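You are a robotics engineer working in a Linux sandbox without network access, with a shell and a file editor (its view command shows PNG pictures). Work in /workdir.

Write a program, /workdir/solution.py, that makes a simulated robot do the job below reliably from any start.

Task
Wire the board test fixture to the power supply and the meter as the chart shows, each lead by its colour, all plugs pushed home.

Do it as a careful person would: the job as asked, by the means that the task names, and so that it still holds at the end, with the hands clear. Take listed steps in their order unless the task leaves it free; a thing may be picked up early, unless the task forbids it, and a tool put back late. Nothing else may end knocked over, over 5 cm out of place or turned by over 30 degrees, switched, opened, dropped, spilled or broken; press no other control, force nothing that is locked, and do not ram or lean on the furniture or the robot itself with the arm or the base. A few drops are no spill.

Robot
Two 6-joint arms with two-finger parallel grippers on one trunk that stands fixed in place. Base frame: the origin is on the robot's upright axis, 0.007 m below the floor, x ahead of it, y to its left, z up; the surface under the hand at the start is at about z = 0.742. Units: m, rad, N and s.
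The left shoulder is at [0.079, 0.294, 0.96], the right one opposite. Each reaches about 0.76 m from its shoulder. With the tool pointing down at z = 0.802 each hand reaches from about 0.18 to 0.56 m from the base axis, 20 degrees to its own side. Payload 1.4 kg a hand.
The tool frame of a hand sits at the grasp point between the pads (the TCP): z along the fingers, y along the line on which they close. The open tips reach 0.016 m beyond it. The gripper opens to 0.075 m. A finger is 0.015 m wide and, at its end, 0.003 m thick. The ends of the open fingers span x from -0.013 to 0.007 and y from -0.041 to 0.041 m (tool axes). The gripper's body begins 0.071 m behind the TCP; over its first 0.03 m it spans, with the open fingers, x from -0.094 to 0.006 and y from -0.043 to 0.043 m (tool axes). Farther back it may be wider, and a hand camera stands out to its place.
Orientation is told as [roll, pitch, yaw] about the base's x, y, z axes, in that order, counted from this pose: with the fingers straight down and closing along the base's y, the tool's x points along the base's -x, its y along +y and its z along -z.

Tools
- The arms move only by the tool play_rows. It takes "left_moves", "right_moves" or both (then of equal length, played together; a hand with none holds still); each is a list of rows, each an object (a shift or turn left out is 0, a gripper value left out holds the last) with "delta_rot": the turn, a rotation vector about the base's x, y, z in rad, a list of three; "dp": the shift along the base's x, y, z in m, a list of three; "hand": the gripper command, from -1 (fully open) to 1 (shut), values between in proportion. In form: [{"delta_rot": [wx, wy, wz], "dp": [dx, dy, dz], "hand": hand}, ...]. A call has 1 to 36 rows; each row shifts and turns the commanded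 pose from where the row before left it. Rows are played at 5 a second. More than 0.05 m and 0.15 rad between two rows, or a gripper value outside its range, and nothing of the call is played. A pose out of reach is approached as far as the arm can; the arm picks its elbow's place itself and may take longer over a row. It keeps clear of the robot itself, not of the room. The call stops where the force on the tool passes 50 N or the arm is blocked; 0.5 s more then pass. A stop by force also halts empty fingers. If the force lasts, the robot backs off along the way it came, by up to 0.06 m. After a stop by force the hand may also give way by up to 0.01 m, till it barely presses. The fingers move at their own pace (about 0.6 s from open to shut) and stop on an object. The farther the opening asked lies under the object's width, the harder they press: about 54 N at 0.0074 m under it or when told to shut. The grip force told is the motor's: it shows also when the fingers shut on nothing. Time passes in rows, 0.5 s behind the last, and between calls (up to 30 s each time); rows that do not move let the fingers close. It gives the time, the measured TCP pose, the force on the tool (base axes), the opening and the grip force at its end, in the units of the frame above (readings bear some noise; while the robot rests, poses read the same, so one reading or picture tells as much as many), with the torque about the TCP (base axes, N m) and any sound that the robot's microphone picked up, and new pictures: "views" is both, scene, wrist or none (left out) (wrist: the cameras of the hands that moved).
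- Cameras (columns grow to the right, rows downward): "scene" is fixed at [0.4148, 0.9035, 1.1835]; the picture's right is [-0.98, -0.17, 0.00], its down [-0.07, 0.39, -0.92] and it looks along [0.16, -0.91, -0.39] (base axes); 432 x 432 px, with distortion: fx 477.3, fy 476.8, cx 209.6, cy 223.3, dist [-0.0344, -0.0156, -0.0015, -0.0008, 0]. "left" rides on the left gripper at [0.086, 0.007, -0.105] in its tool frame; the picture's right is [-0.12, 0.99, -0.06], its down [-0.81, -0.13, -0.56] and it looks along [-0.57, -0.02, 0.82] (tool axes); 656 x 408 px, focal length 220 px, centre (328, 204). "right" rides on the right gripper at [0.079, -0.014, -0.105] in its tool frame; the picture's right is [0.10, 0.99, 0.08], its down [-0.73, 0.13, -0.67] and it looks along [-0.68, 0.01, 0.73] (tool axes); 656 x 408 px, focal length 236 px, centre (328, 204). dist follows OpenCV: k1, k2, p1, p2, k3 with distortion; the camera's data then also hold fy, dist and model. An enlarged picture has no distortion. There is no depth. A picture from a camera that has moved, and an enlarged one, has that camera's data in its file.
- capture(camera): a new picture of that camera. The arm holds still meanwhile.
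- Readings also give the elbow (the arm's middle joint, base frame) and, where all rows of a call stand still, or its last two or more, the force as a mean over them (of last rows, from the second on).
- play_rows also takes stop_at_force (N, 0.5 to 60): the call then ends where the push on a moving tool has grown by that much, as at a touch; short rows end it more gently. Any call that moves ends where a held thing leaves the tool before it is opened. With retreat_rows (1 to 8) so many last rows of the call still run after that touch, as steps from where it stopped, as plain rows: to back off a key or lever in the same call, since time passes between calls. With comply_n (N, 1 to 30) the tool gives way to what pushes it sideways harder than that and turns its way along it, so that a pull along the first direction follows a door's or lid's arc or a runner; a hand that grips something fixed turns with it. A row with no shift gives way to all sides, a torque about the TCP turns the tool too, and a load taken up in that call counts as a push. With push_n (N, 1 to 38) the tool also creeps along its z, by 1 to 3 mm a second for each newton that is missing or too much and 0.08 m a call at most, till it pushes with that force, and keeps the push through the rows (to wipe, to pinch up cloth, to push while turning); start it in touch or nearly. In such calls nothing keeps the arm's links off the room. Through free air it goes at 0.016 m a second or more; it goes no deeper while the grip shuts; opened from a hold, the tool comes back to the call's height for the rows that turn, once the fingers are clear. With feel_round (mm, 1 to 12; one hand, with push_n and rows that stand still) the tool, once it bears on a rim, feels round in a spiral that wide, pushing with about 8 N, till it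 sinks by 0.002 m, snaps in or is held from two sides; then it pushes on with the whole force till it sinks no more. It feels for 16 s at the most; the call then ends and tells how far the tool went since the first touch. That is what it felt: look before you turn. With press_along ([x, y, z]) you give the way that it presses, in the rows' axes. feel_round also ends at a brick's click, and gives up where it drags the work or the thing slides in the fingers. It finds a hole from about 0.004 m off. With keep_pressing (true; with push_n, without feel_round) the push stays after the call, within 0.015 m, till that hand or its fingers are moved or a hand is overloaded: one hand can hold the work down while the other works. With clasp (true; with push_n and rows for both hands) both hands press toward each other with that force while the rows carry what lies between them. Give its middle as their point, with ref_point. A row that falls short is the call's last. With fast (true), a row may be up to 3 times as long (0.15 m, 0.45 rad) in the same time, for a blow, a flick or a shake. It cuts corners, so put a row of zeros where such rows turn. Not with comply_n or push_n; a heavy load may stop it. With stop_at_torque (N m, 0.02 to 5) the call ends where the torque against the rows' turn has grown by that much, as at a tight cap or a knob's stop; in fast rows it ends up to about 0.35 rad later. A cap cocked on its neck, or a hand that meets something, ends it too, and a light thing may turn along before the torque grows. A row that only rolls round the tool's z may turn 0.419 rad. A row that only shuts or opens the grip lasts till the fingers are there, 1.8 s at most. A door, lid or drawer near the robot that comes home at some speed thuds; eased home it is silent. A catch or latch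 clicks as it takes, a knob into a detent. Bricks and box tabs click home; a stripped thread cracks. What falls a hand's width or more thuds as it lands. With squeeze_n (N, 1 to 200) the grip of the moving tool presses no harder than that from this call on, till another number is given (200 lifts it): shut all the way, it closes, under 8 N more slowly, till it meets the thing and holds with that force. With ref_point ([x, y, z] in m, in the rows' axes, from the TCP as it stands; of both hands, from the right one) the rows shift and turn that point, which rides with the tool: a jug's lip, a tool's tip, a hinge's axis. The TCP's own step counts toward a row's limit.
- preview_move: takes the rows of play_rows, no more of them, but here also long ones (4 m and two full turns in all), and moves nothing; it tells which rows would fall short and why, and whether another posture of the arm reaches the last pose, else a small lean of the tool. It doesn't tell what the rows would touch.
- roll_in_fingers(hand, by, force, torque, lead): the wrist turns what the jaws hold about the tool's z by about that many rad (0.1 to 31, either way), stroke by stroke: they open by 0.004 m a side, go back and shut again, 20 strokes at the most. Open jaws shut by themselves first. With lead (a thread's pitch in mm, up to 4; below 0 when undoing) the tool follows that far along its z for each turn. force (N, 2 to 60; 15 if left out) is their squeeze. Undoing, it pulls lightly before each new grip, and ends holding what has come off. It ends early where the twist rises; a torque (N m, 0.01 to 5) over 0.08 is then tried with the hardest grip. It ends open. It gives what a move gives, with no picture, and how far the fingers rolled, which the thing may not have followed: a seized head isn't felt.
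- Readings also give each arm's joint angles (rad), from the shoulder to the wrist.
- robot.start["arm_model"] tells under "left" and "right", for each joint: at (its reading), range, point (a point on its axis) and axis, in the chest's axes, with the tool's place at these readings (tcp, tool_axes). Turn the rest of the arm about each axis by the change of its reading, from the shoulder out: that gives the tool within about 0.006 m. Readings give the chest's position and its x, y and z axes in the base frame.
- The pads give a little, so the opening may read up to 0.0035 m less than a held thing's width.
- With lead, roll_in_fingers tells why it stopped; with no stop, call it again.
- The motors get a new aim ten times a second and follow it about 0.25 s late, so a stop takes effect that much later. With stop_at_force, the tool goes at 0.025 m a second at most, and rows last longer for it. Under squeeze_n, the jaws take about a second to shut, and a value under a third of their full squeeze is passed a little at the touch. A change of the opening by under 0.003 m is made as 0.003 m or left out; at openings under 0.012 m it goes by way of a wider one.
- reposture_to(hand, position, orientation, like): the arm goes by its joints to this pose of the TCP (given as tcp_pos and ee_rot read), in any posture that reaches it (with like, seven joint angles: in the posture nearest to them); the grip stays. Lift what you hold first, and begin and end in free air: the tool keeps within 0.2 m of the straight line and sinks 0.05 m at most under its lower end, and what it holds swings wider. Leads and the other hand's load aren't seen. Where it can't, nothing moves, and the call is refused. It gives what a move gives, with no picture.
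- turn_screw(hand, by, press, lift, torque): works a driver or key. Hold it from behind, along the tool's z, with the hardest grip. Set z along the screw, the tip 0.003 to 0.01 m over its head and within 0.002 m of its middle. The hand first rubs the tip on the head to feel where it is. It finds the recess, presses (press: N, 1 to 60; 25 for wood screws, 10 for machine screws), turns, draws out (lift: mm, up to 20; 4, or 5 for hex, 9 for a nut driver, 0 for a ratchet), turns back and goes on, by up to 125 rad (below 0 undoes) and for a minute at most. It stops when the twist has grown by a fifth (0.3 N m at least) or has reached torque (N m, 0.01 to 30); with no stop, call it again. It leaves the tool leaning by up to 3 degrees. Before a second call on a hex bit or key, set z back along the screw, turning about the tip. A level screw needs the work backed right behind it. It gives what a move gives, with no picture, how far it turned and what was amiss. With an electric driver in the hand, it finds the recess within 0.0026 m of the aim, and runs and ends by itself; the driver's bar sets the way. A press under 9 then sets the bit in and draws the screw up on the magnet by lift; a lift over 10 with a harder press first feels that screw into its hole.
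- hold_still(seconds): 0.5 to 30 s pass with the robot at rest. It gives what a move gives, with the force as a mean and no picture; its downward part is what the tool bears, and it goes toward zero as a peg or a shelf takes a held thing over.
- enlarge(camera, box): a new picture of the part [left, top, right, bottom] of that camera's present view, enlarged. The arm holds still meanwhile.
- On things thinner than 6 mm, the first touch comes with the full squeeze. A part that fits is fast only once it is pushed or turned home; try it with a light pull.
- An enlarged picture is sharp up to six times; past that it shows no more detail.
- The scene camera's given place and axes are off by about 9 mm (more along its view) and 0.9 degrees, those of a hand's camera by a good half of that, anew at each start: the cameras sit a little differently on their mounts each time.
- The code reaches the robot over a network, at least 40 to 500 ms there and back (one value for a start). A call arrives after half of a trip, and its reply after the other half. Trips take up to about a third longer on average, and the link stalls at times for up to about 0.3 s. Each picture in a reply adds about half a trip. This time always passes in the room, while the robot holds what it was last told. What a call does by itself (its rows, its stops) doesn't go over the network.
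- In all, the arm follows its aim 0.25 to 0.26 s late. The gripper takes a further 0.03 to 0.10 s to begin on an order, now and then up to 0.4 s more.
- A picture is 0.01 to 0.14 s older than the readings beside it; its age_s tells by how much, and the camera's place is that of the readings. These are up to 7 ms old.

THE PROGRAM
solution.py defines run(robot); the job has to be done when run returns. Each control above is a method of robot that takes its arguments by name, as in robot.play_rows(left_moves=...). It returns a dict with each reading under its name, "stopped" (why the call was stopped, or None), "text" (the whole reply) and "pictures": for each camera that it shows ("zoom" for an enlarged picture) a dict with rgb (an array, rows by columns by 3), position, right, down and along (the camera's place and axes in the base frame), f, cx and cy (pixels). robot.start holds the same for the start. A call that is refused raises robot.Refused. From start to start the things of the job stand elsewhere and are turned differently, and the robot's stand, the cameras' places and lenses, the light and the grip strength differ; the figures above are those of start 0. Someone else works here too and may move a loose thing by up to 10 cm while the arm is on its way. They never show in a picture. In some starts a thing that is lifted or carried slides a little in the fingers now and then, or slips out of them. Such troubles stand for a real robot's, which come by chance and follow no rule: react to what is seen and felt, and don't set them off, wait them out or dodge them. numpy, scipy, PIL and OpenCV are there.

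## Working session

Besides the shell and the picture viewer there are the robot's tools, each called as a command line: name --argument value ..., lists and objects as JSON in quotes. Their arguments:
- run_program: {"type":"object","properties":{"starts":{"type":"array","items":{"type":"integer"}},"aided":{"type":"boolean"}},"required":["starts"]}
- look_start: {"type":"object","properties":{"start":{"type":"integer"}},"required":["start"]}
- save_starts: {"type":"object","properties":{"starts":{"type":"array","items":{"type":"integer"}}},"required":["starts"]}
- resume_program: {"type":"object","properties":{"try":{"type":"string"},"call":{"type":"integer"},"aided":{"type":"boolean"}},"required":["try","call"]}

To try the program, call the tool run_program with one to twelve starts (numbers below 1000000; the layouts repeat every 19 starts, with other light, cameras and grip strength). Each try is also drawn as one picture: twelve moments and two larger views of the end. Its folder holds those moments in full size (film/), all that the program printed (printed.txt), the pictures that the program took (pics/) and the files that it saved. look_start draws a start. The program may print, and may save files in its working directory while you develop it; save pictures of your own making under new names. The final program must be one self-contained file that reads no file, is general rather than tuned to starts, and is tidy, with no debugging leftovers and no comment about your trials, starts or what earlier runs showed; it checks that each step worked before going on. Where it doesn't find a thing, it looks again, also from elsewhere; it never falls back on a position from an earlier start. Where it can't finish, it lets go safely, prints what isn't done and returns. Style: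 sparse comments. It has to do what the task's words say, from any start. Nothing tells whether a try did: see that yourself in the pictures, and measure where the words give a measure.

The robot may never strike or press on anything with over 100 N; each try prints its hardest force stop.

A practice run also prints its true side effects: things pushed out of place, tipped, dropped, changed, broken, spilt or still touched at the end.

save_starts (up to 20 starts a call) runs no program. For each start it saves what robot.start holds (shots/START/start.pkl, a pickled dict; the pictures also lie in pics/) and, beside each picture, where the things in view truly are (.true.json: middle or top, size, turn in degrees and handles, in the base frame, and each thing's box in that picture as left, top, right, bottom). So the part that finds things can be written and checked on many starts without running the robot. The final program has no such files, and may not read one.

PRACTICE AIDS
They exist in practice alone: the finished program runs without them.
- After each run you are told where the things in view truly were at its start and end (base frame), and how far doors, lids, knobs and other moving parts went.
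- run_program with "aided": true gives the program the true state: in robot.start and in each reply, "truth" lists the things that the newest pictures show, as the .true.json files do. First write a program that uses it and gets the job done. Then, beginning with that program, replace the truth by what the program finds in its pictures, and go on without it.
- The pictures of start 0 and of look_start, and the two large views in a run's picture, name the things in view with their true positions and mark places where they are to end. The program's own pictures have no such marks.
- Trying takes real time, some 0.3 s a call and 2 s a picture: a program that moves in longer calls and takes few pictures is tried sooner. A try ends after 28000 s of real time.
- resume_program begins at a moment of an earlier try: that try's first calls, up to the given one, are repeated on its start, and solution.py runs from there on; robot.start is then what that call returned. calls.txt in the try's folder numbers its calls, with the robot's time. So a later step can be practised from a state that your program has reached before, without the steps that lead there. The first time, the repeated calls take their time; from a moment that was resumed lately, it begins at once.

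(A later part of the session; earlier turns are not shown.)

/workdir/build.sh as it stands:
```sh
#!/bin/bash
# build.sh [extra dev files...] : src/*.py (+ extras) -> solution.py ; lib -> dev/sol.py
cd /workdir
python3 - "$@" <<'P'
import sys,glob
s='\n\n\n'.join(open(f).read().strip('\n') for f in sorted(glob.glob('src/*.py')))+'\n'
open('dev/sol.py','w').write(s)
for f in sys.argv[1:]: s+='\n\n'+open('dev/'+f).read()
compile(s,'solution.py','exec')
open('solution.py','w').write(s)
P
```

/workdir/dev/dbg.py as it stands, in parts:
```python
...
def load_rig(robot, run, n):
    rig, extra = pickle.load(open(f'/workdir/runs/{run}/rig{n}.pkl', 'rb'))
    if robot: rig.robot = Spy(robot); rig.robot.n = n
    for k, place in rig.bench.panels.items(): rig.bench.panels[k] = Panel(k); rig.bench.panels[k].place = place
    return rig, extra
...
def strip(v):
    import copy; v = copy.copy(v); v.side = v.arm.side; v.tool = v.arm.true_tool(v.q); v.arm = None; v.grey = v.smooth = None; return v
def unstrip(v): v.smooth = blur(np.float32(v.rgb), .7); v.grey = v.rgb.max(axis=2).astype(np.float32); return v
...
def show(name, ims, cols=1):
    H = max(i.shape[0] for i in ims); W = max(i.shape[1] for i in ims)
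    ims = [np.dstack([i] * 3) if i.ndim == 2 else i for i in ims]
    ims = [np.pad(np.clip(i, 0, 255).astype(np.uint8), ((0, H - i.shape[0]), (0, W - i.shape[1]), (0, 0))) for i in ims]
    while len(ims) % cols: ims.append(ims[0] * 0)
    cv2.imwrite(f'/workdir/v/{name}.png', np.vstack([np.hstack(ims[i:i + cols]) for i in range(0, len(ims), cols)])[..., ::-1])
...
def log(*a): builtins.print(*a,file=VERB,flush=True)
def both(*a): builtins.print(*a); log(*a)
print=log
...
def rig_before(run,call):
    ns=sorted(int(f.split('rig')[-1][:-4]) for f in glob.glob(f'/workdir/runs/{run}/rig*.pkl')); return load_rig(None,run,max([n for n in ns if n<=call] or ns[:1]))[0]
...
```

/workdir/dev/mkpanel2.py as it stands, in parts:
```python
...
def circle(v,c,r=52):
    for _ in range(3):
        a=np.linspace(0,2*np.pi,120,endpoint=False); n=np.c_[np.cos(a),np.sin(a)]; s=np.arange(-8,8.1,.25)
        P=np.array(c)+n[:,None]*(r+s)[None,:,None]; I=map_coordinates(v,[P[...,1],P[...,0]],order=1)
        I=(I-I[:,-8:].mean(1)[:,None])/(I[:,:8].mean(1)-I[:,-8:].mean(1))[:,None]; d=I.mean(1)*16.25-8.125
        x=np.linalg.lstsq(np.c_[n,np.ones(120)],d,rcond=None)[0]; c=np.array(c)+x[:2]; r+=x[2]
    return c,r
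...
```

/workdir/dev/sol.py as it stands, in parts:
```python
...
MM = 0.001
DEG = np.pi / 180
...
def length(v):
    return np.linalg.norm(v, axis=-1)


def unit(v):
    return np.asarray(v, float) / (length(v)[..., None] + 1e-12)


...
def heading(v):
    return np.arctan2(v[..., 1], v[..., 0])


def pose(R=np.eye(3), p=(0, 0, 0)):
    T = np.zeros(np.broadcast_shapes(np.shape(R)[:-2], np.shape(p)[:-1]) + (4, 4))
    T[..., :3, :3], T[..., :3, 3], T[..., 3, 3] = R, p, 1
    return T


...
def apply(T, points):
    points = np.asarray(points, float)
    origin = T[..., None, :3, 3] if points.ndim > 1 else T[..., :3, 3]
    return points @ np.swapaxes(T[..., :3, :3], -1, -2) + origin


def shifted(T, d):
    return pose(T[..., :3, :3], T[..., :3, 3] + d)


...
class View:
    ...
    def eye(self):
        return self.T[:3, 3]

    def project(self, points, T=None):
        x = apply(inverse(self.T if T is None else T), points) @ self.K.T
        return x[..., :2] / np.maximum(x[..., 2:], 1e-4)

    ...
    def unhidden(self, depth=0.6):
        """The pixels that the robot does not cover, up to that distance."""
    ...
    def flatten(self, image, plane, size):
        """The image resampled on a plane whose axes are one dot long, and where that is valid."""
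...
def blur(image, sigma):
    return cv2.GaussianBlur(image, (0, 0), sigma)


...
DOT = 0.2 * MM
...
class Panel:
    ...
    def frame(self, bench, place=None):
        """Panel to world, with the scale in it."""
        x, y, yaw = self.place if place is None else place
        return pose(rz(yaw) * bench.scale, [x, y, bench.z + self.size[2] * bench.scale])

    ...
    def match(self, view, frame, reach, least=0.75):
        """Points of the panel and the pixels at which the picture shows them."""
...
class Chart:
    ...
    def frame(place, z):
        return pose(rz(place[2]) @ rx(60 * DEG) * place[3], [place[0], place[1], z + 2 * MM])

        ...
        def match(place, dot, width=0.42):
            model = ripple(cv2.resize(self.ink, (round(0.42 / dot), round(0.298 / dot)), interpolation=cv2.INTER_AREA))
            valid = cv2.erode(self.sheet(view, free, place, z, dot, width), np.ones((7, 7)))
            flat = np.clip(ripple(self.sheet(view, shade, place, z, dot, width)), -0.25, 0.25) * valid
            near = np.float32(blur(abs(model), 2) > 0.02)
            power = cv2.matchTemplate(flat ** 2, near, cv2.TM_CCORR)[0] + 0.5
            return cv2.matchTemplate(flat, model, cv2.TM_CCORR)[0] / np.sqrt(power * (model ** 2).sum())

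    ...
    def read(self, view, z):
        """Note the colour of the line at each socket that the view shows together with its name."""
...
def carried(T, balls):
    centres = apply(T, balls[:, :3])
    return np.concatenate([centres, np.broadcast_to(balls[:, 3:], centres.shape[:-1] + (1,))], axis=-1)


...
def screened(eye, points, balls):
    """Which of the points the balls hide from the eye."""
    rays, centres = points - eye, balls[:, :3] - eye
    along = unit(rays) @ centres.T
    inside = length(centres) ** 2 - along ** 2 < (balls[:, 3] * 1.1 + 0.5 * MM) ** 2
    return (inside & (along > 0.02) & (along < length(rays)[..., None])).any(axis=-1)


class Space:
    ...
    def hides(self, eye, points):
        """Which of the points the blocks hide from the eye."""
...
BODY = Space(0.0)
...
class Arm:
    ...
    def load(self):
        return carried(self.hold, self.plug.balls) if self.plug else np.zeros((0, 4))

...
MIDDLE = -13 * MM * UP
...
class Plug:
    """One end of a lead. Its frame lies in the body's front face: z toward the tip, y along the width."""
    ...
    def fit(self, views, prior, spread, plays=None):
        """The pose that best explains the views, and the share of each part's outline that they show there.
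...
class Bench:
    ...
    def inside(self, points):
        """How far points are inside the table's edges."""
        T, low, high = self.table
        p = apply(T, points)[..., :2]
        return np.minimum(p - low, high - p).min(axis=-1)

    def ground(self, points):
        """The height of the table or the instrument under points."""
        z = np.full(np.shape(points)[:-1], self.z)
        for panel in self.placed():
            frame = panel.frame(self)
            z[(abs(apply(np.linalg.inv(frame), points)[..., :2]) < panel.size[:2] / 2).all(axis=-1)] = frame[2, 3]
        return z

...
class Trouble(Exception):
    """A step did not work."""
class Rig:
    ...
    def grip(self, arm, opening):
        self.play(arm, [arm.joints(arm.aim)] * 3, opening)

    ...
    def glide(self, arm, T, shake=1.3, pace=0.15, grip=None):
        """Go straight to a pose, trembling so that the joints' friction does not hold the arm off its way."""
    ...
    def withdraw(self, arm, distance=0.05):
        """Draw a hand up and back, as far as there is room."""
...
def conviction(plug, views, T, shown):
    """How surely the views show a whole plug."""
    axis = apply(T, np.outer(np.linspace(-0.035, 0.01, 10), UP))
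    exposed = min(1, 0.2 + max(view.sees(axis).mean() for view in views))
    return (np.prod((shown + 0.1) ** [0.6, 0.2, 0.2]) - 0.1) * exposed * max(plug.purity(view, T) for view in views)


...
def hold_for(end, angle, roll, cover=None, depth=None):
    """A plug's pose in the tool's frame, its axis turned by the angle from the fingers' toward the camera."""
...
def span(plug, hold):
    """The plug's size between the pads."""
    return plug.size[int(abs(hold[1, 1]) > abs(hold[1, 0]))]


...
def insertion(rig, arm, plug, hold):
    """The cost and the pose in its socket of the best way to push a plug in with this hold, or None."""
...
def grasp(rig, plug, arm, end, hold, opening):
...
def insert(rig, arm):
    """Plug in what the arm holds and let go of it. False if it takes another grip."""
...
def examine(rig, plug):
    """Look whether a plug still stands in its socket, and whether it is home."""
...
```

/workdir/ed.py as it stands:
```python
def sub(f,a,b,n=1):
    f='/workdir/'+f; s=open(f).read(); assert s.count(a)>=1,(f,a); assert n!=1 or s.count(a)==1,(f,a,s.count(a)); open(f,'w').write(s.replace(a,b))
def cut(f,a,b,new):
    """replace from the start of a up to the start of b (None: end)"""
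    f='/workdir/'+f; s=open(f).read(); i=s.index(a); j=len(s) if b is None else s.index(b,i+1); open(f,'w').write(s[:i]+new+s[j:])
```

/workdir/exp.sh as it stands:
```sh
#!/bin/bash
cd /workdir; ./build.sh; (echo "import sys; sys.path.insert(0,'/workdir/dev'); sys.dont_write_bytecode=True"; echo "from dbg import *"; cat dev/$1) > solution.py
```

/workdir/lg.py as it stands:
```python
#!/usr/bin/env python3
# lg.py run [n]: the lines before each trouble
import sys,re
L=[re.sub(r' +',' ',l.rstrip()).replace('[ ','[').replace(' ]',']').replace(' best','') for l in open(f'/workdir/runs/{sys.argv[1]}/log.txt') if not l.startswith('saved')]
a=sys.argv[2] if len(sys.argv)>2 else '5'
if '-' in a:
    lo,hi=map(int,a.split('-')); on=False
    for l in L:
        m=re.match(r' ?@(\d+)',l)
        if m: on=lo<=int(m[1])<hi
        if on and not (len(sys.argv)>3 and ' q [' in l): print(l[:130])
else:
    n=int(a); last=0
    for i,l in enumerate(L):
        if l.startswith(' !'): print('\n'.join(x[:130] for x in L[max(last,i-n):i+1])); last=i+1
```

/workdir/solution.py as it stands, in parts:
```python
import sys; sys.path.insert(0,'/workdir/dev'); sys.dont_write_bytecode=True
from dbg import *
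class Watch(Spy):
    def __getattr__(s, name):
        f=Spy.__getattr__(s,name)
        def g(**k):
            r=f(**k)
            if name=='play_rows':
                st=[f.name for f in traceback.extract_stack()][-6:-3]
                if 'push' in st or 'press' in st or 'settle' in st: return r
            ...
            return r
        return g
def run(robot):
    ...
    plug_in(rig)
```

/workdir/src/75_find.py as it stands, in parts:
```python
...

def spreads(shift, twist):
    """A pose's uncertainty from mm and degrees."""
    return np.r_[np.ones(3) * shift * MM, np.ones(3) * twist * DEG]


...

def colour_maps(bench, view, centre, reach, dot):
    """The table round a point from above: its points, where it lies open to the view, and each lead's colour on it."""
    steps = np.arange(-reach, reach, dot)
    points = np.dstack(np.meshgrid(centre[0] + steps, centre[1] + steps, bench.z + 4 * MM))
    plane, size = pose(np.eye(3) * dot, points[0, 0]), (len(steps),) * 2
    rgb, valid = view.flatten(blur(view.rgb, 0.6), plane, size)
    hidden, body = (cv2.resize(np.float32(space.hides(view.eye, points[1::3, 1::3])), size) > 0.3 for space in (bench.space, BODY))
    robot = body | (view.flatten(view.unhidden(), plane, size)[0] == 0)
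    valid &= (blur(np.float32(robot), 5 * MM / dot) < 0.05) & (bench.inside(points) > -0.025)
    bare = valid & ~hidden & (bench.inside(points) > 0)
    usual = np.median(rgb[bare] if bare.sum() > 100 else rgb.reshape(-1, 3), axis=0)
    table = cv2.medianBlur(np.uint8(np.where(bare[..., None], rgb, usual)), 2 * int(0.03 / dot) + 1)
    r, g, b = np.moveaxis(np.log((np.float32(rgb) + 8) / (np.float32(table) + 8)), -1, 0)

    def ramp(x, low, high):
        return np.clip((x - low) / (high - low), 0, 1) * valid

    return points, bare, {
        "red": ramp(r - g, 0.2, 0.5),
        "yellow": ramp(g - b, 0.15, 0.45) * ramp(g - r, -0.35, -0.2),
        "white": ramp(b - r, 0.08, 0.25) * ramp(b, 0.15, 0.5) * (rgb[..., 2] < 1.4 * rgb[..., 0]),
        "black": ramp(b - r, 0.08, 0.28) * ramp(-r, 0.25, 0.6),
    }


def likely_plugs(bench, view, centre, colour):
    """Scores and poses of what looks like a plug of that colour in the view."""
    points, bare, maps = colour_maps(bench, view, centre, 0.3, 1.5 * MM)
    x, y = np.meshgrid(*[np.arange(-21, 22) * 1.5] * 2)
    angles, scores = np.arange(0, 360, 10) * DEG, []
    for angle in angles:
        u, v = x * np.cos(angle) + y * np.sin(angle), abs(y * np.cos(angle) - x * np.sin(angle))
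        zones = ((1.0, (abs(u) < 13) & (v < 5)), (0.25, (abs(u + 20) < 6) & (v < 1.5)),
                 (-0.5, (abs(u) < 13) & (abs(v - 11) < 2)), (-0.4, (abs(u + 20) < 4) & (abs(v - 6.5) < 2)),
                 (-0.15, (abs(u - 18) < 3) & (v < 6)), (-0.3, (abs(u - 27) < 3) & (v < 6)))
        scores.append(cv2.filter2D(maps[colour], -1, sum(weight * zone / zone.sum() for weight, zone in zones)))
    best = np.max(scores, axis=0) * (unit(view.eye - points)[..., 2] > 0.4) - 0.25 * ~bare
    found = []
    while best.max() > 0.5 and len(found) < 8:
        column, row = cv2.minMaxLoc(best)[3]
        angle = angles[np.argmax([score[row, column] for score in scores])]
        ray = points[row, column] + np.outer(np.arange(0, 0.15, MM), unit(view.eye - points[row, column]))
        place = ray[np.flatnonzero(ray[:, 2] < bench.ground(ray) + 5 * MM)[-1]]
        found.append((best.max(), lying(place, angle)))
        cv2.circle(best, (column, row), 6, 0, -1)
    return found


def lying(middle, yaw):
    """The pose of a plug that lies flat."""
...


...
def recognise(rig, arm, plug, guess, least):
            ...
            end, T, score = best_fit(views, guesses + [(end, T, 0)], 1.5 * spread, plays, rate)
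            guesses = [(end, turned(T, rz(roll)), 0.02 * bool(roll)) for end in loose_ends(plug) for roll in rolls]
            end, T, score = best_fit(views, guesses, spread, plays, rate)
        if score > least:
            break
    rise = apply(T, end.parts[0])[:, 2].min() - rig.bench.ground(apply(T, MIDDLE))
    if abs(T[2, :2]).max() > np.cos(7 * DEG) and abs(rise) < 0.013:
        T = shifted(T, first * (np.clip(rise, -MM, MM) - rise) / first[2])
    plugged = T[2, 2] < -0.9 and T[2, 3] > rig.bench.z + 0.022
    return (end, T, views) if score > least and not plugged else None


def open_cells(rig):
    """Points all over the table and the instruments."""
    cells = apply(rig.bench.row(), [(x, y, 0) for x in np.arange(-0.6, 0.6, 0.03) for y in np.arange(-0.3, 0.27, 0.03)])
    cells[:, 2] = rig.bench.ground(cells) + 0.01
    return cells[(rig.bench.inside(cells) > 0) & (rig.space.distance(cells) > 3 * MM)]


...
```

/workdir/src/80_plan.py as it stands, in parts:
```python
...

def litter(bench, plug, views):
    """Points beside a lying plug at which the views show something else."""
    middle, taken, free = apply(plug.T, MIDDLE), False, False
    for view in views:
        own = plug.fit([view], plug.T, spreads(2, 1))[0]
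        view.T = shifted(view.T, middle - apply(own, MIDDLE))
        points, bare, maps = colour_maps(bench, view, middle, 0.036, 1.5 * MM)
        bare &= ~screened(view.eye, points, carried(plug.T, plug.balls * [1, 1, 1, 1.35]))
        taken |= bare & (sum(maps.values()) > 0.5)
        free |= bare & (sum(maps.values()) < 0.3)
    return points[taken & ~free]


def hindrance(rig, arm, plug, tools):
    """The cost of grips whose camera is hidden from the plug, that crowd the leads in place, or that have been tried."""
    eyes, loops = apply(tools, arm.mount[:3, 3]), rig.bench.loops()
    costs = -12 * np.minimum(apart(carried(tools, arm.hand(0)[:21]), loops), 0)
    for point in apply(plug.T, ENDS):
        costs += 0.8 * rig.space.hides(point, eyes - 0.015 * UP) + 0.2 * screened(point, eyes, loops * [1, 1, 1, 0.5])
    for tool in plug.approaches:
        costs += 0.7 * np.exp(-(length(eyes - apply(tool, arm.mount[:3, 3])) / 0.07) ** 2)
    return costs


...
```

```bash
cd /workdir; cat > dev/e14.py <<'E'
def seize(rig, plug, whim):
    holds = [hold_for("rear", angle * DEG, roll) for angle in (8, 18, 28) for roll in ROLLS]
    ways = [(way[0] + rig.random.normal(0, whim), arm, hold) for arm in rig.arms for hold in holds
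            for way in [insertion(rig, arm, plug, hold)] if way]
    if not ways:
        raise Trouble("no hand can get at the plug")
    _, arm, hold = min(ways, key=lambda way: way[0])
    grasp(rig, plug, arm, "rear", hold, span(plug, hold) + 0.014)
    return arm
def run(robot):
    run,n,name,col=('036_start43',486,'meter','yellow') if robot.start['t']>900 else ('036_start47',313,'fixture','black')
    rig,_=load_rig(robot,run,n); b=rig.bench; panel=b.panels[name]; origin=rig_before(run,0).bench.panels[name].place
    def tr(x):
        T=robot.capture(camera='scene')['truth']; both(x,[(t['name'][-7:],np.round(t['centre'],3).tolist(),t['yaw']) for t in T if name in t['name'] or col+' plug' in t['name']])
    plug=[p for p in b.plugs if p.colour==col and p.socket[0]==name][0]
    examine(rig,plug); both(panel.place,origin,plug.home); tr('before')
    arm=seize(rig,plug,0); tr('held')
    tool=arm.tool; here=panel.place
    for share in (.25,.5,.75,1):
        T=panel.frame(b,here+share*(origin-here))@np.linalg.inv(panel.frame(b,here))@tool
        rig.glide(arm,T,1.3,.1); tr(share); both(gap(arm.tool,T),arm.force)
    arm.plug=None; rig.grip(arm,.024); rig.withdraw(arm,.09); tr('end')
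E
./exp.sh e14.py
```

```text
(no output)
```

resume_program --try "036_start47" --call 313 --aided true

```text
start 47: the program ran to its end; ended at 714 s after 25 calls; force stops 0; side effects: none; picture: runs/039_start47/film.png
truly, at the start (base frame, m): red test lead middle [0.519, 0.383, 0.742]; red plug middle [0.394, 0.343, 0.745], turned 95.0 degrees; red plug middle [0.39, 0.385, 0.745], turned 117.0 degrees; black test lead middle [0.51, 0.293, 0.743]; black plug middle [0.43, 0.195, 0.745], turned 138.0 degrees; black plug middle [0.407, 0.218, 0.745], turned 118.0 degrees; white test lead middle [0.686, -0.307, 0.742]; white plug middle [0.544, -0.296, 0.744], turned 84.0 degrees; white plug middle [0.584, -0.282, 0.743], turned 104.0 degrees; yellow test lead middle [0.454, -0.364, 0.742]; yellow plug middle [0.327, -0.361, 0.745], turned 96.0 degrees; yellow plug middle [0.327, -0.329, 0.745], turned 90.0 degrees; bench power supply middle [0.558, 0.178, 0.766], turned -104.0 degrees; board test fixture middle [0.494, -0.018, 0.757], turned -92.0 degrees; bench meter middle [0.574, -0.181, 0.762], turned -96.0 degrees
truly, at the end (base frame, m): red test lead middle [0.519, 0.383, 0.742]; red plug middle [0.394, 0.343, 0.745], turned 95.0 degrees; red plug middle [0.39, 0.385, 0.745], turned 117.0 degrees; black test lead middle [0.414, 0.138, 0.805]; black plug middle [0.454, 0.034, 0.781], turned 156.0 degrees; black plug middle [0.501, 0.187, 0.8], turned 7.0 degrees; white test lead middle [0.396, 0.114, 0.795]; white plug middle [0.487, 0.15, 0.803], turned 161.0 degrees; white plug middle [0.425, 0.008, 0.785], turned 136.0 degrees; yellow test lead middle [0.454, -0.365, 0.742]; yellow plug middle [0.327, -0.361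, 0.745], turned 96.0 degrees; yellow plug middle [0.326, -0.33, 0.745], turned 87.0 degrees; board test fixture middle [0.461, 0.001, 0.757], turned -134.0 degrees; bench power supply middle [0.545, 0.173, 0.766], turned -109.0 degrees; bench meter middle [0.574, -0.181, 0.762], turned -96.0 degrees; wiring chart middle [0.797, -0.037, 0.864], turned -82.0 degrees
[ 0.4428  0.0362 -2.2689] [ 0.4954 -0.0142 -1.5932] True
before [('ck plug', [0.431, 0.068, 0.781], 120.0), ('ck plug', [0.501, 0.187, 0.8], 6.0), ('fixture', [0.439, 0.034, 0.757], -131.0)]
held [('ck plug', [0.431, 0.068, 0.781], 119.0), ('ck plug', [0.501, 0.187, 0.8], 6.0), ('fixture', [0.439, 0.034, 0.757], -131.0)]
0.25 [('ck plug', [0.431, 0.067, 0.781], 129.0), ('ck plug', [0.501, 0.187, 0.8], 6.0), ('fixture', [0.439, 0.034, 0.757], -131.0)]
[ 0.0074 -0.0111 -0.     -0.0351 -0.0286 -0.0039] [-3.7  3.4 -1.9]
0.5 [('ck plug', [0.432, 0.064, 0.781], 138.0), ('ck plug', [0.501, 0.187, 0.8], 7.0), ('fixture', [0.44, 0.031, 0.757], -130.0)]
[ 0.0142 -0.0226 -0.0005 -0.0658 -0.0644  0.0023] [-7.2  7.4 -1.5]
0.75 [('ck plug', [0.441, 0.049, 0.781], 148.0), ('ck plug', [0.501, 0.187, 0.8], 7.0), ('fixture', [0.45, 0.016, 0.757], -131.0)]
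[ 0.0127 -0.0237 -0.0007 -0.0675 -0.0643  0.0025] [-1.3  4.5 -0.3]
1 [('ck plug', [0.454, 0.034, 0.781], 158.0), ('ck plug', [0.501, 0.187, 0.8], 7.0), ('fixture', [0.461, 0.001, 0.757], -134.0)]
[ 0.0087 -0.0248 -0.0009 -0.0628 -0.055   0.0002] [-1.4  5.2  1.5]
end [('ck plug', [0.454, 0.034, 0.781], 156.0), ('ck plug', [0.501, 0.187, 0.8], 7.0), ('fixture', [0.461, 0.001, 0.757], -134.0)]
```

```bash
cd /workdir; python3 - <<'E'
import re,glob,numpy as np
rows=[]
for f in sorted(glob.glob('runs/03[2-6]*/times.txt')):
    for l in open(f):
        m=re.match(r'(\d+) play_rows.* (\S+) ([lr])(\*?) (\d+) \[(.*)\]',l)
        if m and (m[2].endswith('travel') or m[2].endswith('withdraw>glide')): rows.append((f.split('/')[1],int(m[1]),m[2],m[3]+m[4],int(m[5]),np.array(m[6].split(),int)))
np.set_printoptions(linewidth=200,precision=1,suppress=True)
for star in (0,1):
    L=np.array([r[5] for r in rows if (len(r[3])==2)==star]); print(star,len(L)); print(np.percentile(L,[0,1,5,50,95,99,100],axis=0))
S=[r for r in rows if len(r[3])==2]
sp=np.array([6,20,14,14,8,10])
for r in sorted(S,key=lambda r:-np.abs(r[5]/sp).max())[:28]: print(*r)
E
```

```text
0 1516
[[-172.  -151.  -220.  -237.  -234.  -179. ]
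 [ -16.   -81.2  -53.4 -107.6  -34.   -49.9]
 [ -10.   -23.   -22.   -29.   -15.   -13. ]
 [   0.    -2.     3.    -2.     0.     0. ]
 [   8.2   20.    26.    15.    14.    14. ]
 [  15.    28.    44.7   26.    27.8   32.8]
 [  45.   111.   267.   189.   281.   161. ]]
1 446
[[ -35.  -164.   -88.  -312.  -134.   -30. ]
 [ -13.1  -50.2  -45.   -78.   -82.7  -19.1]
 [  -7.8  -24.   -23.   -37.8  -32.   -12. ]
 [   0.    -7.     0.    -1.    -1.     0. ]
 [  10.    17.    21.    15.    13.8   15.8]
 [  15.7   22.1   58.    28.6   36.9   24.7]
 [  21.    38.   300.   100.    77.   183. ]]
033_start60 602 _run_code>hand_over>travel l* 36 [  13 -162  300 -312  -89  183]
033_start60 603 _run_code>hand_over>travel l* 1 [   8 -164  297 -312  -84  182]
036_start43 754 _run_code>hoist>travel l* 10 [  10  -40  -88   28 -134   33]
036_start43 755 _run_code>hand_over>travel l* 26 [ -11    6   -8   46 -112    3]
033_start40 764 _run_code>hoist>travel l* 9 [  -5  -83  -45  -70 -105  -12]
036_start47 575 _run_code>hoist>travel r* 6 [ -8 -11 -54  -2 -81 -18]
036_start47 544 _run_code>hand_over>travel r* 31 [ -9 -31 -25 -38 -78 -30]
033_start60 556 _run_code>line_up>travel l* 2 [-35 -10  -7 -55  77 -26]
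036_start43 431 _run_code>hoist>travel r* 14 [ -1 -22 -12  37 -75  26]
033_start60 553 _run_code>line_up>travel l* 10 [-29  18 -25 -24  64 -16]
036_start47 559 _run_code>hand_over>travel r* 4 [  1 -16 -22 -51 -58 -10]
036_start47 267 _run_code>hoist>travel l* 9 [ 19 -61  -5 100 -46  19]
033_start40 224 _run_code>line_up>travel r* 14 [  6 -24  93 -59  18  -4]
036_start47 626 _run_code>hoist>travel r* 8 [  0 -20 -45 -45 -52  16]
036_start47 552 _run_code>hand_over>travel r* 3 [ -3 -31 -43 -23 -51  -6]
036_start47 602 _run_code>hand_over>travel r* 6 [ -8 -16 -33 -81 -50  -9]
033_start40 765 let_go>lay_down>travel l* 10 [-30  31  18  -2  48  32]
036_start47 548 _run_code>hand_over>travel r* 2 [ -2 -36 -43 -24 -48 -26]
033_start60 464 _run_code>line_up>travel r* 2 [ -6 -36  53 -48  47 -12]
036_start47 611 _run_code>hand_over>travel r* 8 [ -7 -13 -19 -82 -29  11]
033_start60 461 _run_code>line_up>travel r* 22 [ -7 -14  62 -48  45 -10]
036_start47 576 _run_code>hand_over>travel r* 5 [  2 -10 -20 -43 -45   0]
036_start47 600 _run_code>hoist>travel r* 6 [ -2 -22 -44 -78 -32  -2]
036_start47 635 _run_code>hoist>travel r* 10 [ -7 -26 -25 -78 -10 -13]
033_start40 762 _run_code>withdraw>glide l* 7 [ -1 -41 -13 -18 -44   1]
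036_start47 584 _run_code>hand_over>travel r* 5 [ -3  -2 -23 -62 -40   0]
036_start47 583 _run_code>hoist>travel r* 5 [ -2 -25 -45 -68 -35   8]
036_start47 628 _run_code>hand_over>travel r* 7 [  0 -14 -20 -67 -38  -1]
```

```bash
cd /workdir; python3 - <<'E'
import re,glob,numpy as np
rows=[]
for f in sorted(glob.glob('runs/03[2-6]*/times.txt')):
    bad={int(x) for x in re.findall(r'# (\d+) ',open(f.replace('times','log')).read())}
    run=f.split('/')[1]
    for l in open(f):
        m=re.match(r'(\d+) play_rows.* (\S+) ([lr])(\*?) (\d+) \[(.*)\]',l)
        if not m or int(m[1]) in bad or int(m[1])>{'036_start47':530,'036_start43':745,'033_start40':755}.get(run,1e9): continue
        if (m[2].endswith('travel') or m[2].endswith('withdraw>glide')): rows.append((run,int(m[1]),m[2],m[3]+m[4],int(m[5]),np.array(m[6].split(),int)))
np.set_printoptions(linewidth=200,precision=1,suppress=True)
for star in (0,1):
    L=np.array([r[5] for r in rows if (len(r[3])==2)==star]); print(star,len(L)); print(np.percentile(L,[0,1,5,50,95,99,100],axis=0))
sp=np.array([20,38,38,40,26,26])
for star in (1,0):
  S=[r for r in rows if (len(r[3])==2)==star]
  for r in sorted(S,key=lambda r:-np.abs(r[5]/sp).max())[:14]: print(*r)
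  print()
E
```

```text
0 1366
[[ -45.  -117.   -75.  -237.   -94.   -46. ]
 [ -14.   -30.4  -31.   -37.   -20.   -17. ]
 [  -9.   -21.8  -19.   -23.   -14.   -13. ]
 [   0.    -2.     4.    -2.     0.     0. ]
 [   8.    20.    27.    15.    13.    14. ]
 [  13.    27.    41.7   25.3   19.    19. ]
 [  26.    41.   267.    74.    59.   100. ]]
1 399
[[ -35.  -164.   -32.  -312.   -89.   -26. ]
 [ -11.   -36.   -25.   -49.1  -38.2  -17. ]
 [  -7.   -22.   -13.   -29.1  -16.   -11. ]
 [   0.    -7.     0.     0.    -1.     0. ]
 [  10.    17.    22.    15.    14.    15. ]
 [  17.    21.    62.    21.    27.4   21. ]
 [  21.    38.   300.   100.    77.   183. ]]
033_start60 602 _run_code>hand_over>travel l* 36 [  13 -162  300 -312  -89  183]
033_start60 603 _run_code>hand_over>travel l* 1 [   8 -164  297 -312  -84  182]
033_start60 556 _run_code>line_up>travel l* 2 [-35 -10  -7 -55  77 -26]
036_start43 431 _run_code>hoist>travel r* 14 [ -1 -22 -12  37 -75  26]
036_start47 267 _run_code>hoist>travel l* 9 [ 19 -61  -5 100 -46  19]
033_start60 553 _run_code>line_up>travel l* 10 [-29  18 -25 -24  64 -16]
033_start40 224 _run_code>line_up>travel r* 14 [  6 -24  93 -59  18  -4]
033_start60 464 _run_code>line_up>travel r* 2 [ -6 -36  53 -48  47 -12]
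033_start60 461 _run_code>line_up>travel r* 22 [ -7 -14  62 -48  45 -10]
036_start47 360 _run_code>line_up>travel r* 29 [  7 -23  63 -49  13   0]
033_start38 207 _run_code>hand_over>travel l* 36 [  7   5   9 -37 -38  21]
033_start38 208 _run_code>hand_over>travel l* 5 [  6   9   4 -29 -37  15]
033_start38 470 _run_code>line_up>travel r* 19 [ -8 -13  48 -35   1  -8]
033_start40 584 _run_code>hand_over>travel l* 12 [ -8  10   4  -6 -31  16]

033_start60 619 _run_code>hand_over>travel l 16 [ -15 -117  267 -237  -94  100]
033_start60 616 hand_over>make_way>travel l 17 [-45 -74 112   3 -91 -46]
033_start60 631 _run_code>hand_over>travel l 6 [ -12  -42   87 -100  -27   53]
033_start40 586 _run_code>hand_over>travel r 10 [-18 -24  -7 -38  59  16]
036_start43 726 overlook>face>travel l 9 [  0  38 -75  35   9   7]
033_start60 605 _run_code>hand_over>travel r 23 [ 11  23  38 -77  -3  29]
033_start60 771 _run_code>hand_over>travel r 15 [ 12  23   3 -77 -13   0]
033_start40 598 _run_code>hand_over>travel r 3 [-11 -19   3  74 -11 -29]
036_start43 744 recognise>face>travel l 9 [  2  34 -64  41   0   6]
033_start60 537 triangulate>face>travel r 12 [ 14 -21  51 -61   7  24]
036_start43 697 overlook>face>travel l 5 [  1  34 -57  25  22   1]
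033_start60 583 triangulate>face>travel r 9 [ 25  27 -11  23  21  37]
033_start60 871 _run_code>hand_over>travel r 12 [ -2  24 -10  28  18 -37]
033_start38 80 hand_over>make_way>travel l 14 [-28 -10  39 -50   2 -22]
```

```bash
cd /workdir; python3 - <<'E'
import re,glob,numpy as np
rows=[]
for f in sorted(glob.glob('runs/03[2-6]*/times.txt')):
    bad={int(x) for x in re.findall(r'# (\d+) ',open(f.replace('times','log')).read())}
    run=f.split('/')[1]
    for l in open(f):
        m=re.match(r'(\d+) play_rows.* (\S+) ([lr])(\*?) (\d+) \[(.*)\]',l)
        if not m or int(m[1]) in bad or int(m[1])>{'036_start47':546,'036_start43':755,'033_start40':765}.get(run,1e9): continue
        if m[4] and (m[2].endswith('travel') or m[2].endswith('withdraw>glide')):
            L=np.array(m[6].split(),int); rows.append((round(float(np.hypot(L[1:4].sum(),L[4]))),run,int(m[1]),m[2],m[3]+m[4],int(m[5]),L))
print(np.percentile([r[0] for r in rows],[50,75,90,95]))
for r in sorted(rows,key=lambda r:-r[0])[:44]: print(*r)
E
./lg.py 033_start60 440-640 x | cut -c1-120 | grep -v '^ [0-9]* \[' | head -40
```

```text
[15.   19.25 26.3  35.65]
224 033_start40 764 _run_code>hoist>travel l* 9 [  -5  -83  -45  -70 -105  -12]
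198 033_start60 603 _run_code>hand_over>travel l* 1 [   8 -164  297 -312  -84  182]
195 033_start60 602 _run_code>hand_over>travel l* 36 [  13 -162  300 -312  -89  183]
167 036_start43 754 _run_code>hoist>travel l* 10 [  10  -40  -88   28 -134   33]
122 036_start47 544 _run_code>hand_over>travel r* 31 [ -9 -31 -25 -38 -78 -30]
120 036_start43 755 _run_code>hand_over>travel l* 26 [ -11    6   -8   46 -112    3]
105 033_start60 556 _run_code>line_up>travel l* 2 [-35 -10  -7 -55  77 -26]
104 036_start47 543 _run_code>hoist>travel r* 9 [  2 -46  -7 -46 -32  -7]
84 033_start40 762 _run_code>withdraw>glide l* 7 [ -1 -41 -13 -18 -44   1]
79 036_start47 541 _run_code>withdraw>glide r* 7 [ -4 -48  -3 -24 -24  -3]
75 036_start43 431 _run_code>hoist>travel r* 14 [ -1 -22 -12  37 -75  26]
71 033_start60 553 _run_code>line_up>travel l* 10 [-29  18 -25 -24  64 -16]
68 036_start43 752 _run_code>withdraw>glide l* 7 [ -3 -52 -47  32  12  -4]
67 033_start40 765 let_go>lay_down>travel l* 10 [-30  31  18  -2  48  32]
57 036_start47 267 _run_code>hoist>travel l* 9 [ 19 -61  -5 100 -46  19]
56 033_start60 464 _run_code>line_up>travel r* 2 [ -6 -36  53 -48  47 -12]
45 033_start60 461 _run_code>line_up>travel r* 22 [ -7 -14  62 -48  45 -10]
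44 033_start38 207 _run_code>hand_over>travel l* 36 [  7   5   9 -37 -38  21]
40 033_start38 208 _run_code>hand_over>travel l* 5 [  6   9   4 -29 -37  15]
36 032_start42 349 _run_code>hand_over>travel r* 8 [ 4 16  0 20  3 -8]
36 033_start39 269 _run_code>hand_over>travel l* 17 [ -2 -24  20 -30 -11   5]
35 036_start43 96 _run_code>line_up>travel r* 26 [ 10 -10 -24   1  12  -6]
34 036_start47 88 _run_code>hand_over>travel l* 4 [ -2 -16   7 -24  -7  11]
33 036_start45 557 _run_code>hand_over>travel l* 32 [  0   0   9 -42   0   4]
32 033_start40 584 _run_code>hand_over>travel l* 12 [ -8  10   4  -6 -31  16]
32 033_start60 683 _run_code>hand_over>travel r* 16 [  0 -23  19 -27  -9   4]
31 036_start45 456 _run_code>hand_over>travel l* 29 [ -3 -21  11 -21   1  13]
30 032_start42 90 _run_code>line_up>travel r* 25 [  9 -18  -8  -2  10   0]
30 032_start44 394 _run_code>hand_over>travel r* 18 [ -3  -9  10 -30   6  -4]
30 032_start44 520 _run_code>hand_over>travel r* 19 [ -1 -21  15 -21 -12   4]
30 033_start60 697 _run_code>line_up>travel l* 27 [ -5  14  -9   9  27 -14]
30 036_start43 281 _run_code>hand_over>travel l* 18 [ -6 -15  10 -21 -15 -11]
29 033_start39 386 _run_code>line_up>travel r* 19 [  4 -13  -2 -12  11  -9]
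29 036_start43 447 _run_code>hand_over>travel l* 14 [ -3  13  -3   2 -26   0]
28 032_start42 335 _run_code>hand_over>travel l* 7 [ -3 -15 -17   6 -10   0]
28 033_start39 92 _run_code>line_up>travel r* 23 [  3 -15  -6  -6   6  -6]
28 033_start39 283 _run_code>line_up>travel r* 19 [  7  -9 -12  -5  11  12]
28 033_start40 608 _run_code>hand_over>travel l* 3 [ -7  20 -12  18 -11 -26]
28 036_start46 520 _run_code>hand_over>travel l* 26 [  1 -10  -5 -12  -9  -3]
27 033_start40 634 _run_code>line_up>travel r* 19 [ -3  13 -12  18  19   0]
27 036_start43 432 _run_code>hand_over>travel r* 10 [  3   8  -4  21 -10 -20]
26 032_start44 149 _run_code>line_up>travel l* 10 [ -6 -18   6 -12  11  -1]
26 033_start39 65 _run_code>hand_over>travel r* 19 [-11  15  -6  13 -14   1]
26 033_start60 406 _run_code>line_up>travel l* 5 [  5 -21  -7   2   1   9]
 @447 left front a116 r-0 p[1.4 -0.1 13.2] w 0.0095 cover 9.3
 take 10.0
 @460 right rear a20 r90 p[5.5 0.8 30.1] w 0.01 cover 13.0
 socket [9.9 -1.3] right 2.5
 socket [-9.6 -3.1] left 3.0
 socket [11.2 -1.4] right 1.9
 hover [-1.1 2.1 -3.8] [-0.0027 -0.0059 -0.006]
 ! 484 red lead to fixture PLUS: out of the right arm's reach
@484 t948 r>fPLUS
 grip 9.5
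 @511 left rear a41 r0 p[15.1 -0.2 27.5] w 0.0094 cover 14.7
 socket [1.4 -0.3] left 5.1
 socket [-0.5 -1.8] right 2.1
 socket [1.6 -0.2] left 5.7
 hover [2.1 -1.9 -1.5] [0.0013 0.0038 -0.0008]
 socket [1.7 0.1] left 5.1
 socket [-1.7 0.] right 2.6
 socket [-1.6 -0.6] right 3.7
 socket [-1.1 -0.2] left 5.8
 hover [1.4 -3.1 -0.5] [0.0013 0.0033 -0.0017]
 socket [-0.8 1.] left 2.9
 socket [-2.9 -4.5] right 1.7
 socket [-2. -4.1] right 1.7
 socket [3.5 -3.1] right 2.5
 socket [-0.6 0.7] left 2.6
 hover [3.9 -1.7 -0.6] [0.006 0.0058 0.0056]
 socket [-0.9 1.] left 3.0
 socket [3.9 -0.6] right 2.1
 socket [-3. -6.4] right 2.2
 socket [3. -2.2] right 2.1
 socket [-7.5 1.7] left 2.2
 hover [-13.8 19. -5.3] [-0.006 -0.006 -0.006]
 take 9.5
 # 614 ['left hand out of reach, approached as far as the arm can: row 5 (row 5: joint 4 at its end (1 is at the shoulde
 @615 right front a-132 r91 p[-0.5 -0.3 11.6] w 0.0094 cover 7.8
 take 28.1
 @628 right front a-135 r93 p[-0.3 -0.6 11.4] w 0.0094 cover 7.7
 take 9.9
```

```bash
cd /workdir/dev; cat > /tmp/a.py <<'E'
from dbg import *
import re
for d in sorted(glob.glob('/workdir/runs/03[2-6]*')):
    run=d.split('/')[-1]
    try: L=open(d+'/log.txt').read().split('\n'); rig=rig_before(run,0)
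    except Exception: continue
    last=None; out=[]; inpick=False
    for l in L:
        if l.startswith('@'): inpick=True; last=None
        m=re.match(r' +(\d+) best',l)
        if m and inpick:
            f=pickle.load(open(f'{d}/fit{int(m[1]):03d}.pkl','rb'))
            if len(f[3])==2: last=(int(m[1]),f)
        if inpick and last and (re.match(r' +grip',l) or 'not to be seen' in l or 'no longer' in l):
            name,c,s,vs,T0,T,q=last[1]; p=Plug(c,s,rig.bench.scale); vs=[unstrip(v) for v in vs]
            sc=conviction(p,vs,T,q); inpick=False
            out.append(f"{last[0]}{c[0]} {sc:.2f}"+(f" {q.round(2)} z{(apply(T,MIDDLE)[2]-rig.bench.z)*1e3:.0f} t{T[2,2]:.1f} {l.strip()[-22:]}" if sc<.68 or 'grip' not in l else ''))
    print(run,' | '.join(out))
E
python3 - < /tmp/a.py
```

```text
032_start42 1w 0.82 | 27w 0.73 | 40y 0.78 | 60y 0.69 | 73b 0.77 | 77b 0.64 [0.63 0.56 0.76] z3 t-0.0 grip 10.0 | 97b 0.80 [0.77 0.83 0.85] z3 t0.0 no longer where it was | 102b 0.82 | 115r 0.83 | 132r 0.87
032_start44 1w 0.85 | 24w 0.77 | 38y 0.84 | 57y 0.76 [0.82 0.87 0.53] z4 t-0.0 no longer where it was | 62y 0.81 | 84b 0.62 [0.55 0.66 0.81] z2 t0.0 grip 0.0 | 89b 0.72 | 116b 0.51 [0.54 0.7  0.32] z4 t-0.0 grip 9.3 | 141r 0.83 | 162r 0.82
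033_start38 1w 0.68 | 70w 0.75 [0.89 0.51 0.65] z4 t-0.1 no longer where it was | 79w 0.72 | 107w 0.74 | 135b 0.63 [0.67 0.85 0.69] z3 t-0.0 grip 10.0 | 152b 0.66 [0.65 0.74 0.64] z1 t0.0 grip 10.0 | 168r 0.81 | 195r 0.83 | 221y 0.83 | 255y 0.77
033_start39 1w 0.77 | 22w 0.74 | 45y 0.83 | 62y 0.78 | 82b 0.56 [0.46 0.8  0.67] z0 t-0.0 grip 9.4 | 97b 0.72 | 110r 0.87 | 127r 0.71
033_start40 1w 0.75 | 43w 0.77 | 57r 0.87 | 79r 0.79 | 96y 0.71 | 117y 0.72 | 134b 0.74 [0.7  0.81 0.78] z7 t-0.0 no longer where it was | 140b 0.85 [0.86 0.91 0.78] z4 t0.0 no longer where it was | 144b 0.73 [0.67 0.86 0.8 ] z2 t-0.0 no longer where it was | 150b 0.70 [0.77 0.52 0.71] z2 t0.0 no longer where it was | 154b 0.73 [0.73 0.74 0.71] z2 t0.0 no longer where it was | 160b 0.73 | 248y 0.45 [0.8  0.04 0.41] z55 t1.0 grip 9.9
033_start60 1w 0.89 | 22w 0.83 | 39b 0.81 | 93b 0.86 | 110r 0.82 | 134r 0.83 | 152r 0.74 | 196r 0.69 | 215y 0.80 | 236y 0.76 | 247y 0.56 [0.71 0.42 0.35] z11 t-0.3 grip 9.9
036_start43 3w 0.72 | 27w 0.44 [0.55 0.19 0.57] z83 t1.0 o be seen where it was | 57w 0.49 [0.74 0.23 0.28] z13 t0.1 o be seen where it was | 86w 0.48 [0.58 0.45 0.27] z27 t0.7 o be seen where it was | 128y 0.67 [0.73 0.77 0.44] z9 t-0.0 grip 9.5 | 166y 0.79 | 185b 0.66 [0.7  0.62 0.6 ] z1 t0.0 grip 9.4 | 204b 0.68 | 217r 0.90 | 237r 0.46 [0.56 0.3  0.38] z56 t1.0 o be seen where it was | 260r 0.67 [0.8  0.35 0.72] z62 t1.0 grip 9.5
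036_start45 4w 0.75 | 27w 0.74 | 47r 0.84 | 64r 0.86 | 77b 0.69 | 96b 0.60 [0.67 0.44 0.58] z0 t0.1 grip 9.9 | 111y 0.78 | 135y 0.76
036_start46 1w 0.87 | 16w 0.83 | 31r 0.79 | 52r 0.90 | 56r 0.88 | 71b 0.78 | 91b 0.68 [0.65 0.8  0.64] z3 t0.0 grip 9.7 | 105y 0.77 | 122y 0.87
036_start47 3w 0.89 | 31w 0.88 | 48b 0.76 | 65b 0.70 | 85y 0.83 | 176y 0.48 [0.83 0.05 0.45] z56 t1.0 grip 9.5 | 235r 0.86 | 240r 0.88 | 244r 0.86 | 261r 0.86 | 286r 0.83 | 401w 0.47 [0.68 0.26 0.24] z37 t-0.0 o be seen where it was
```

```bash
cd /workdir; rm -rf src_old4; cp -r src src_old4; cat > /tmp/p.py <<'E'
import sys; sys.path.insert(0,'/workdir')
from ed import *
F='src/75_find.py'
cut(F,'def colour_maps','    usual = ','''def colour_maps(bench, view, centre, reach, height=4 * MM):
    """A level patch round a point: its points, where the view shows them against the table, and each lead's colour there."""
    steps = np.arange(-reach, reach, DOT)
    points = np.dstack(np.meshgrid(centre[0] + steps, centre[1] + steps, bench.z + height))
    behind = view.eye + (points - view.eye) * (view.eye[2] - bench.z - 4 * MM) / (view.eye[2] - bench.z - height)
    plane, size = pose(np.eye(3) * DOT, points[0, 0]), (len(steps),) * 2
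    rgb, valid = view.flatten(blur(view.rgb, 0.6), plane, size)
    hidden, body = (cv2.resize(np.float32(space.hides(view.eye, behind[1::3, 1::3])), size) > 0.3 for space in (bench.space, BODY))
    robot = body | (view.flatten(view.unhidden(), plane, size)[0] == 0)
    valid &= (blur(np.float32(robot), 5 * MM / DOT) < 0.05) & (bench.inside(behind) > -0.025)
    bare = valid & ~hidden & (bench.inside(behind) > 0)
''')
sub(F,'''def spreads(shift, twist):''','''DOT = 1.5 * MM
HEADINGS = np.arange(0, 360, 10) * DEG
# Shapes seen from above, as strips in mm: weight, middle and half length along the shape, least and most distance aside.
PLUG_SHAPE = ((1, 0, 13, -1, 5), (0.25, -20, 6, -1, 1.5), (-0.5, 0, 13, 9, 13), (-0.4, -20, 4, 4.5, 8.5),
              (-0.15, 18, 3, -1, 6), (-0.3, 27, 3, -1, 6))
CORD_SHAPE = ((1, 0, 22, -1, 1.2), (-4, 0, 22, 5, 20))


def spreads(shift, twist):''')
cut(F,'def likely_plugs','    found = []','''def matches(image, shape):
    """How well a shape fits at each point of a map, and at which heading."""
    x, y = np.meshgrid(*[np.arange(-21, 22) * DOT / MM] * 2)
    scores = []
    for angle in HEADINGS:
        u, v = x * np.cos(angle) + y * np.sin(angle), abs(y * np.cos(angle) - x * np.sin(angle))
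        strips = [(weight, (abs(u - middle) < half) & (v > low) & (v < high)) for weight, middle, half, low, high in shape]
        scores.append(cv2.filter2D(image, -1, sum(weight * strip / strip.sum() for weight, strip in strips)))
    return np.max(scores, axis=0), HEADINGS[np.argmax(scores, axis=0)]


def likely_plugs(bench, view, centre, colour):
    """Scores and poses of what looks like a plug of that colour in the view."""
    points, bare, maps = colour_maps(bench, view, centre, 0.3)
    best, angles = matches(maps[colour], PLUG_SHAPE)
    best = best * (unit(view.eye - points)[..., 2] > 0.4) - 0.25 * ~bare
''')
sub(F,'''        angle = angles[np.argmax([score[row, column] for score in scores])]
''','')
sub(F,'lying(place, angle)))','lying(place, angles[row, column])))')
cut(F,'    plugged = T[2, 2]','def open_cells','''    middle = apply(T, MIDDLE)
    aloft = middle[2] > rig.bench.z + 0.012
    plugged = (abs(T[2, 2]) > 0.9 and rig.bench.ground(middle) > rig.bench.z
               or plug.mate.standing and length(middle - apply(plug.mate.T, 2 * MIDDLE)) < 0.025)
    return (end, T, views) if score > (0.54 if aloft else least) and not plugged else None


''')
F='src/80_plan.py'
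cut(F,'def litter','def hindrance','''def litter(bench, plug, views):
    """Points at which the views show something beside a lying plug, or another lead above it."""
    middle, taken, free = apply(plug.T, MIDDLE), False, False
    balls = carried(plug.T, plug.balls * [1, 1, 1, 1.35])
    for view in views:
        own = plug.fit([view], plug.T, spreads(2, 1))[0]
        view.T = shifted(view.T, middle - apply(own, MIDDLE))
        points, bare, maps = colour_maps(bench, view, middle, 0.036)
        bare &= ~screened(view.eye, points, balls)
        taken |= bare & (sum(maps.values()) > 0.5)
        free |= bare & (sum(maps.values()) < 0.3)
    found = [points[taken & ~free]]
    for height in np.arange(10, 60, 3) * MM if len(views) > 1 else ():
        taken = True
        for view in views:
            points, bare, maps = colour_maps(bench, view, middle, 0.036, height)
            others = np.array([maps[colour] > 0.5 for colour in maps if colour != plug.colour])
            taken &= others & bare & ~screened(points_toward(view.eye, points), carried(plug.T, plug.balls[-1:]))
        found.append(points[taken.any(axis=0)])
    return np.vstack(found)


''')
sub(F,'screened(points_toward(view.eye, points), carried(plug.T, plug.balls[-1:]))','screened(view.eye, 2 * points - view.eye, balls[-1:])')
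E
python3 /tmp/p.py; ./build.sh; cd dev; cat > /tmp/a.py <<'E'
from dbg import *
import re
ims=[]
for d in sorted(glob.glob('/workdir/runs/03[2-6]*')):
    run=d.split('/')[-1]
    try: L=open(d+'/log.txt').read().split('\n'); rig=rig_before(run,0)
    except Exception: continue
    last=None; out=[]; inpick=False
    for l in L:
        if l.startswith('@'): inpick=True; last=None; n=int(l[1:].split()[0])
        m=re.match(r' +(\d+) best',l)
        if m and inpick:
            f=pickle.load(open(f'{d}/fit{int(m[1]):03d}.pkl','rb'))
            if len(f[3])==2: last=(int(m[1]),f)
        if inpick and last and re.match(r' +grip',l):
            rig=rig_before(run,n)
            name,c,s,vs,T0,T,q=last[1]; p=Plug(c,s,rig.bench.scale); vs=[unstrip(v) for v in vs]; p.T=T; inpick=False
            t0=time.time(); P=litter(rig.bench,p,vs); up=P[:,2]>rig.bench.z+.006
            out.append(f"{last[0]}{c[0]} {up.sum()}")
            if up.sum()>20:
                for v in vs:
                    im=v.rgb.copy()
                    for u in v.project(P[up]): cv2.circle(im,np.int32(u),2,(0,255,0),-1)
                    im=cv2.resize(im,None,fx=.33,fy=.33,interpolation=cv2.INTER_AREA); cv2.putText(im,f'{run[-2:]} {last[0]}{c[0]}',(2,12),0,.4,(255,255,0)); ims.append(im)
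    print(run,' | '.join(out),round(time.time()-t0,1))
show('a',ims,6)
E
python3 - < /tmp/a.py
```

```text
Traceback (most recent call last):
  File "<stdin>", line 18, in <module>
  File "/workdir/dev/sol.py", line 1942, in litter
    points, bare, maps = colour_maps(bench, view, middle, 0.036)
                         ~~~~~~~~~~~^^^^^^^^^^^^^^^^^^^^^^^^^^^^
  File "/workdir/dev/sol.py", line 1563, in colour_maps
    table = cv2.medianBlur(np.uint8(np.where(bare[..., None], rgb, usual)), 2 * int(0.03 / dot) + 1)
                                                                                           ^^^
NameError: name 'dot' is not defined. Did you mean: 'DOT'?
```

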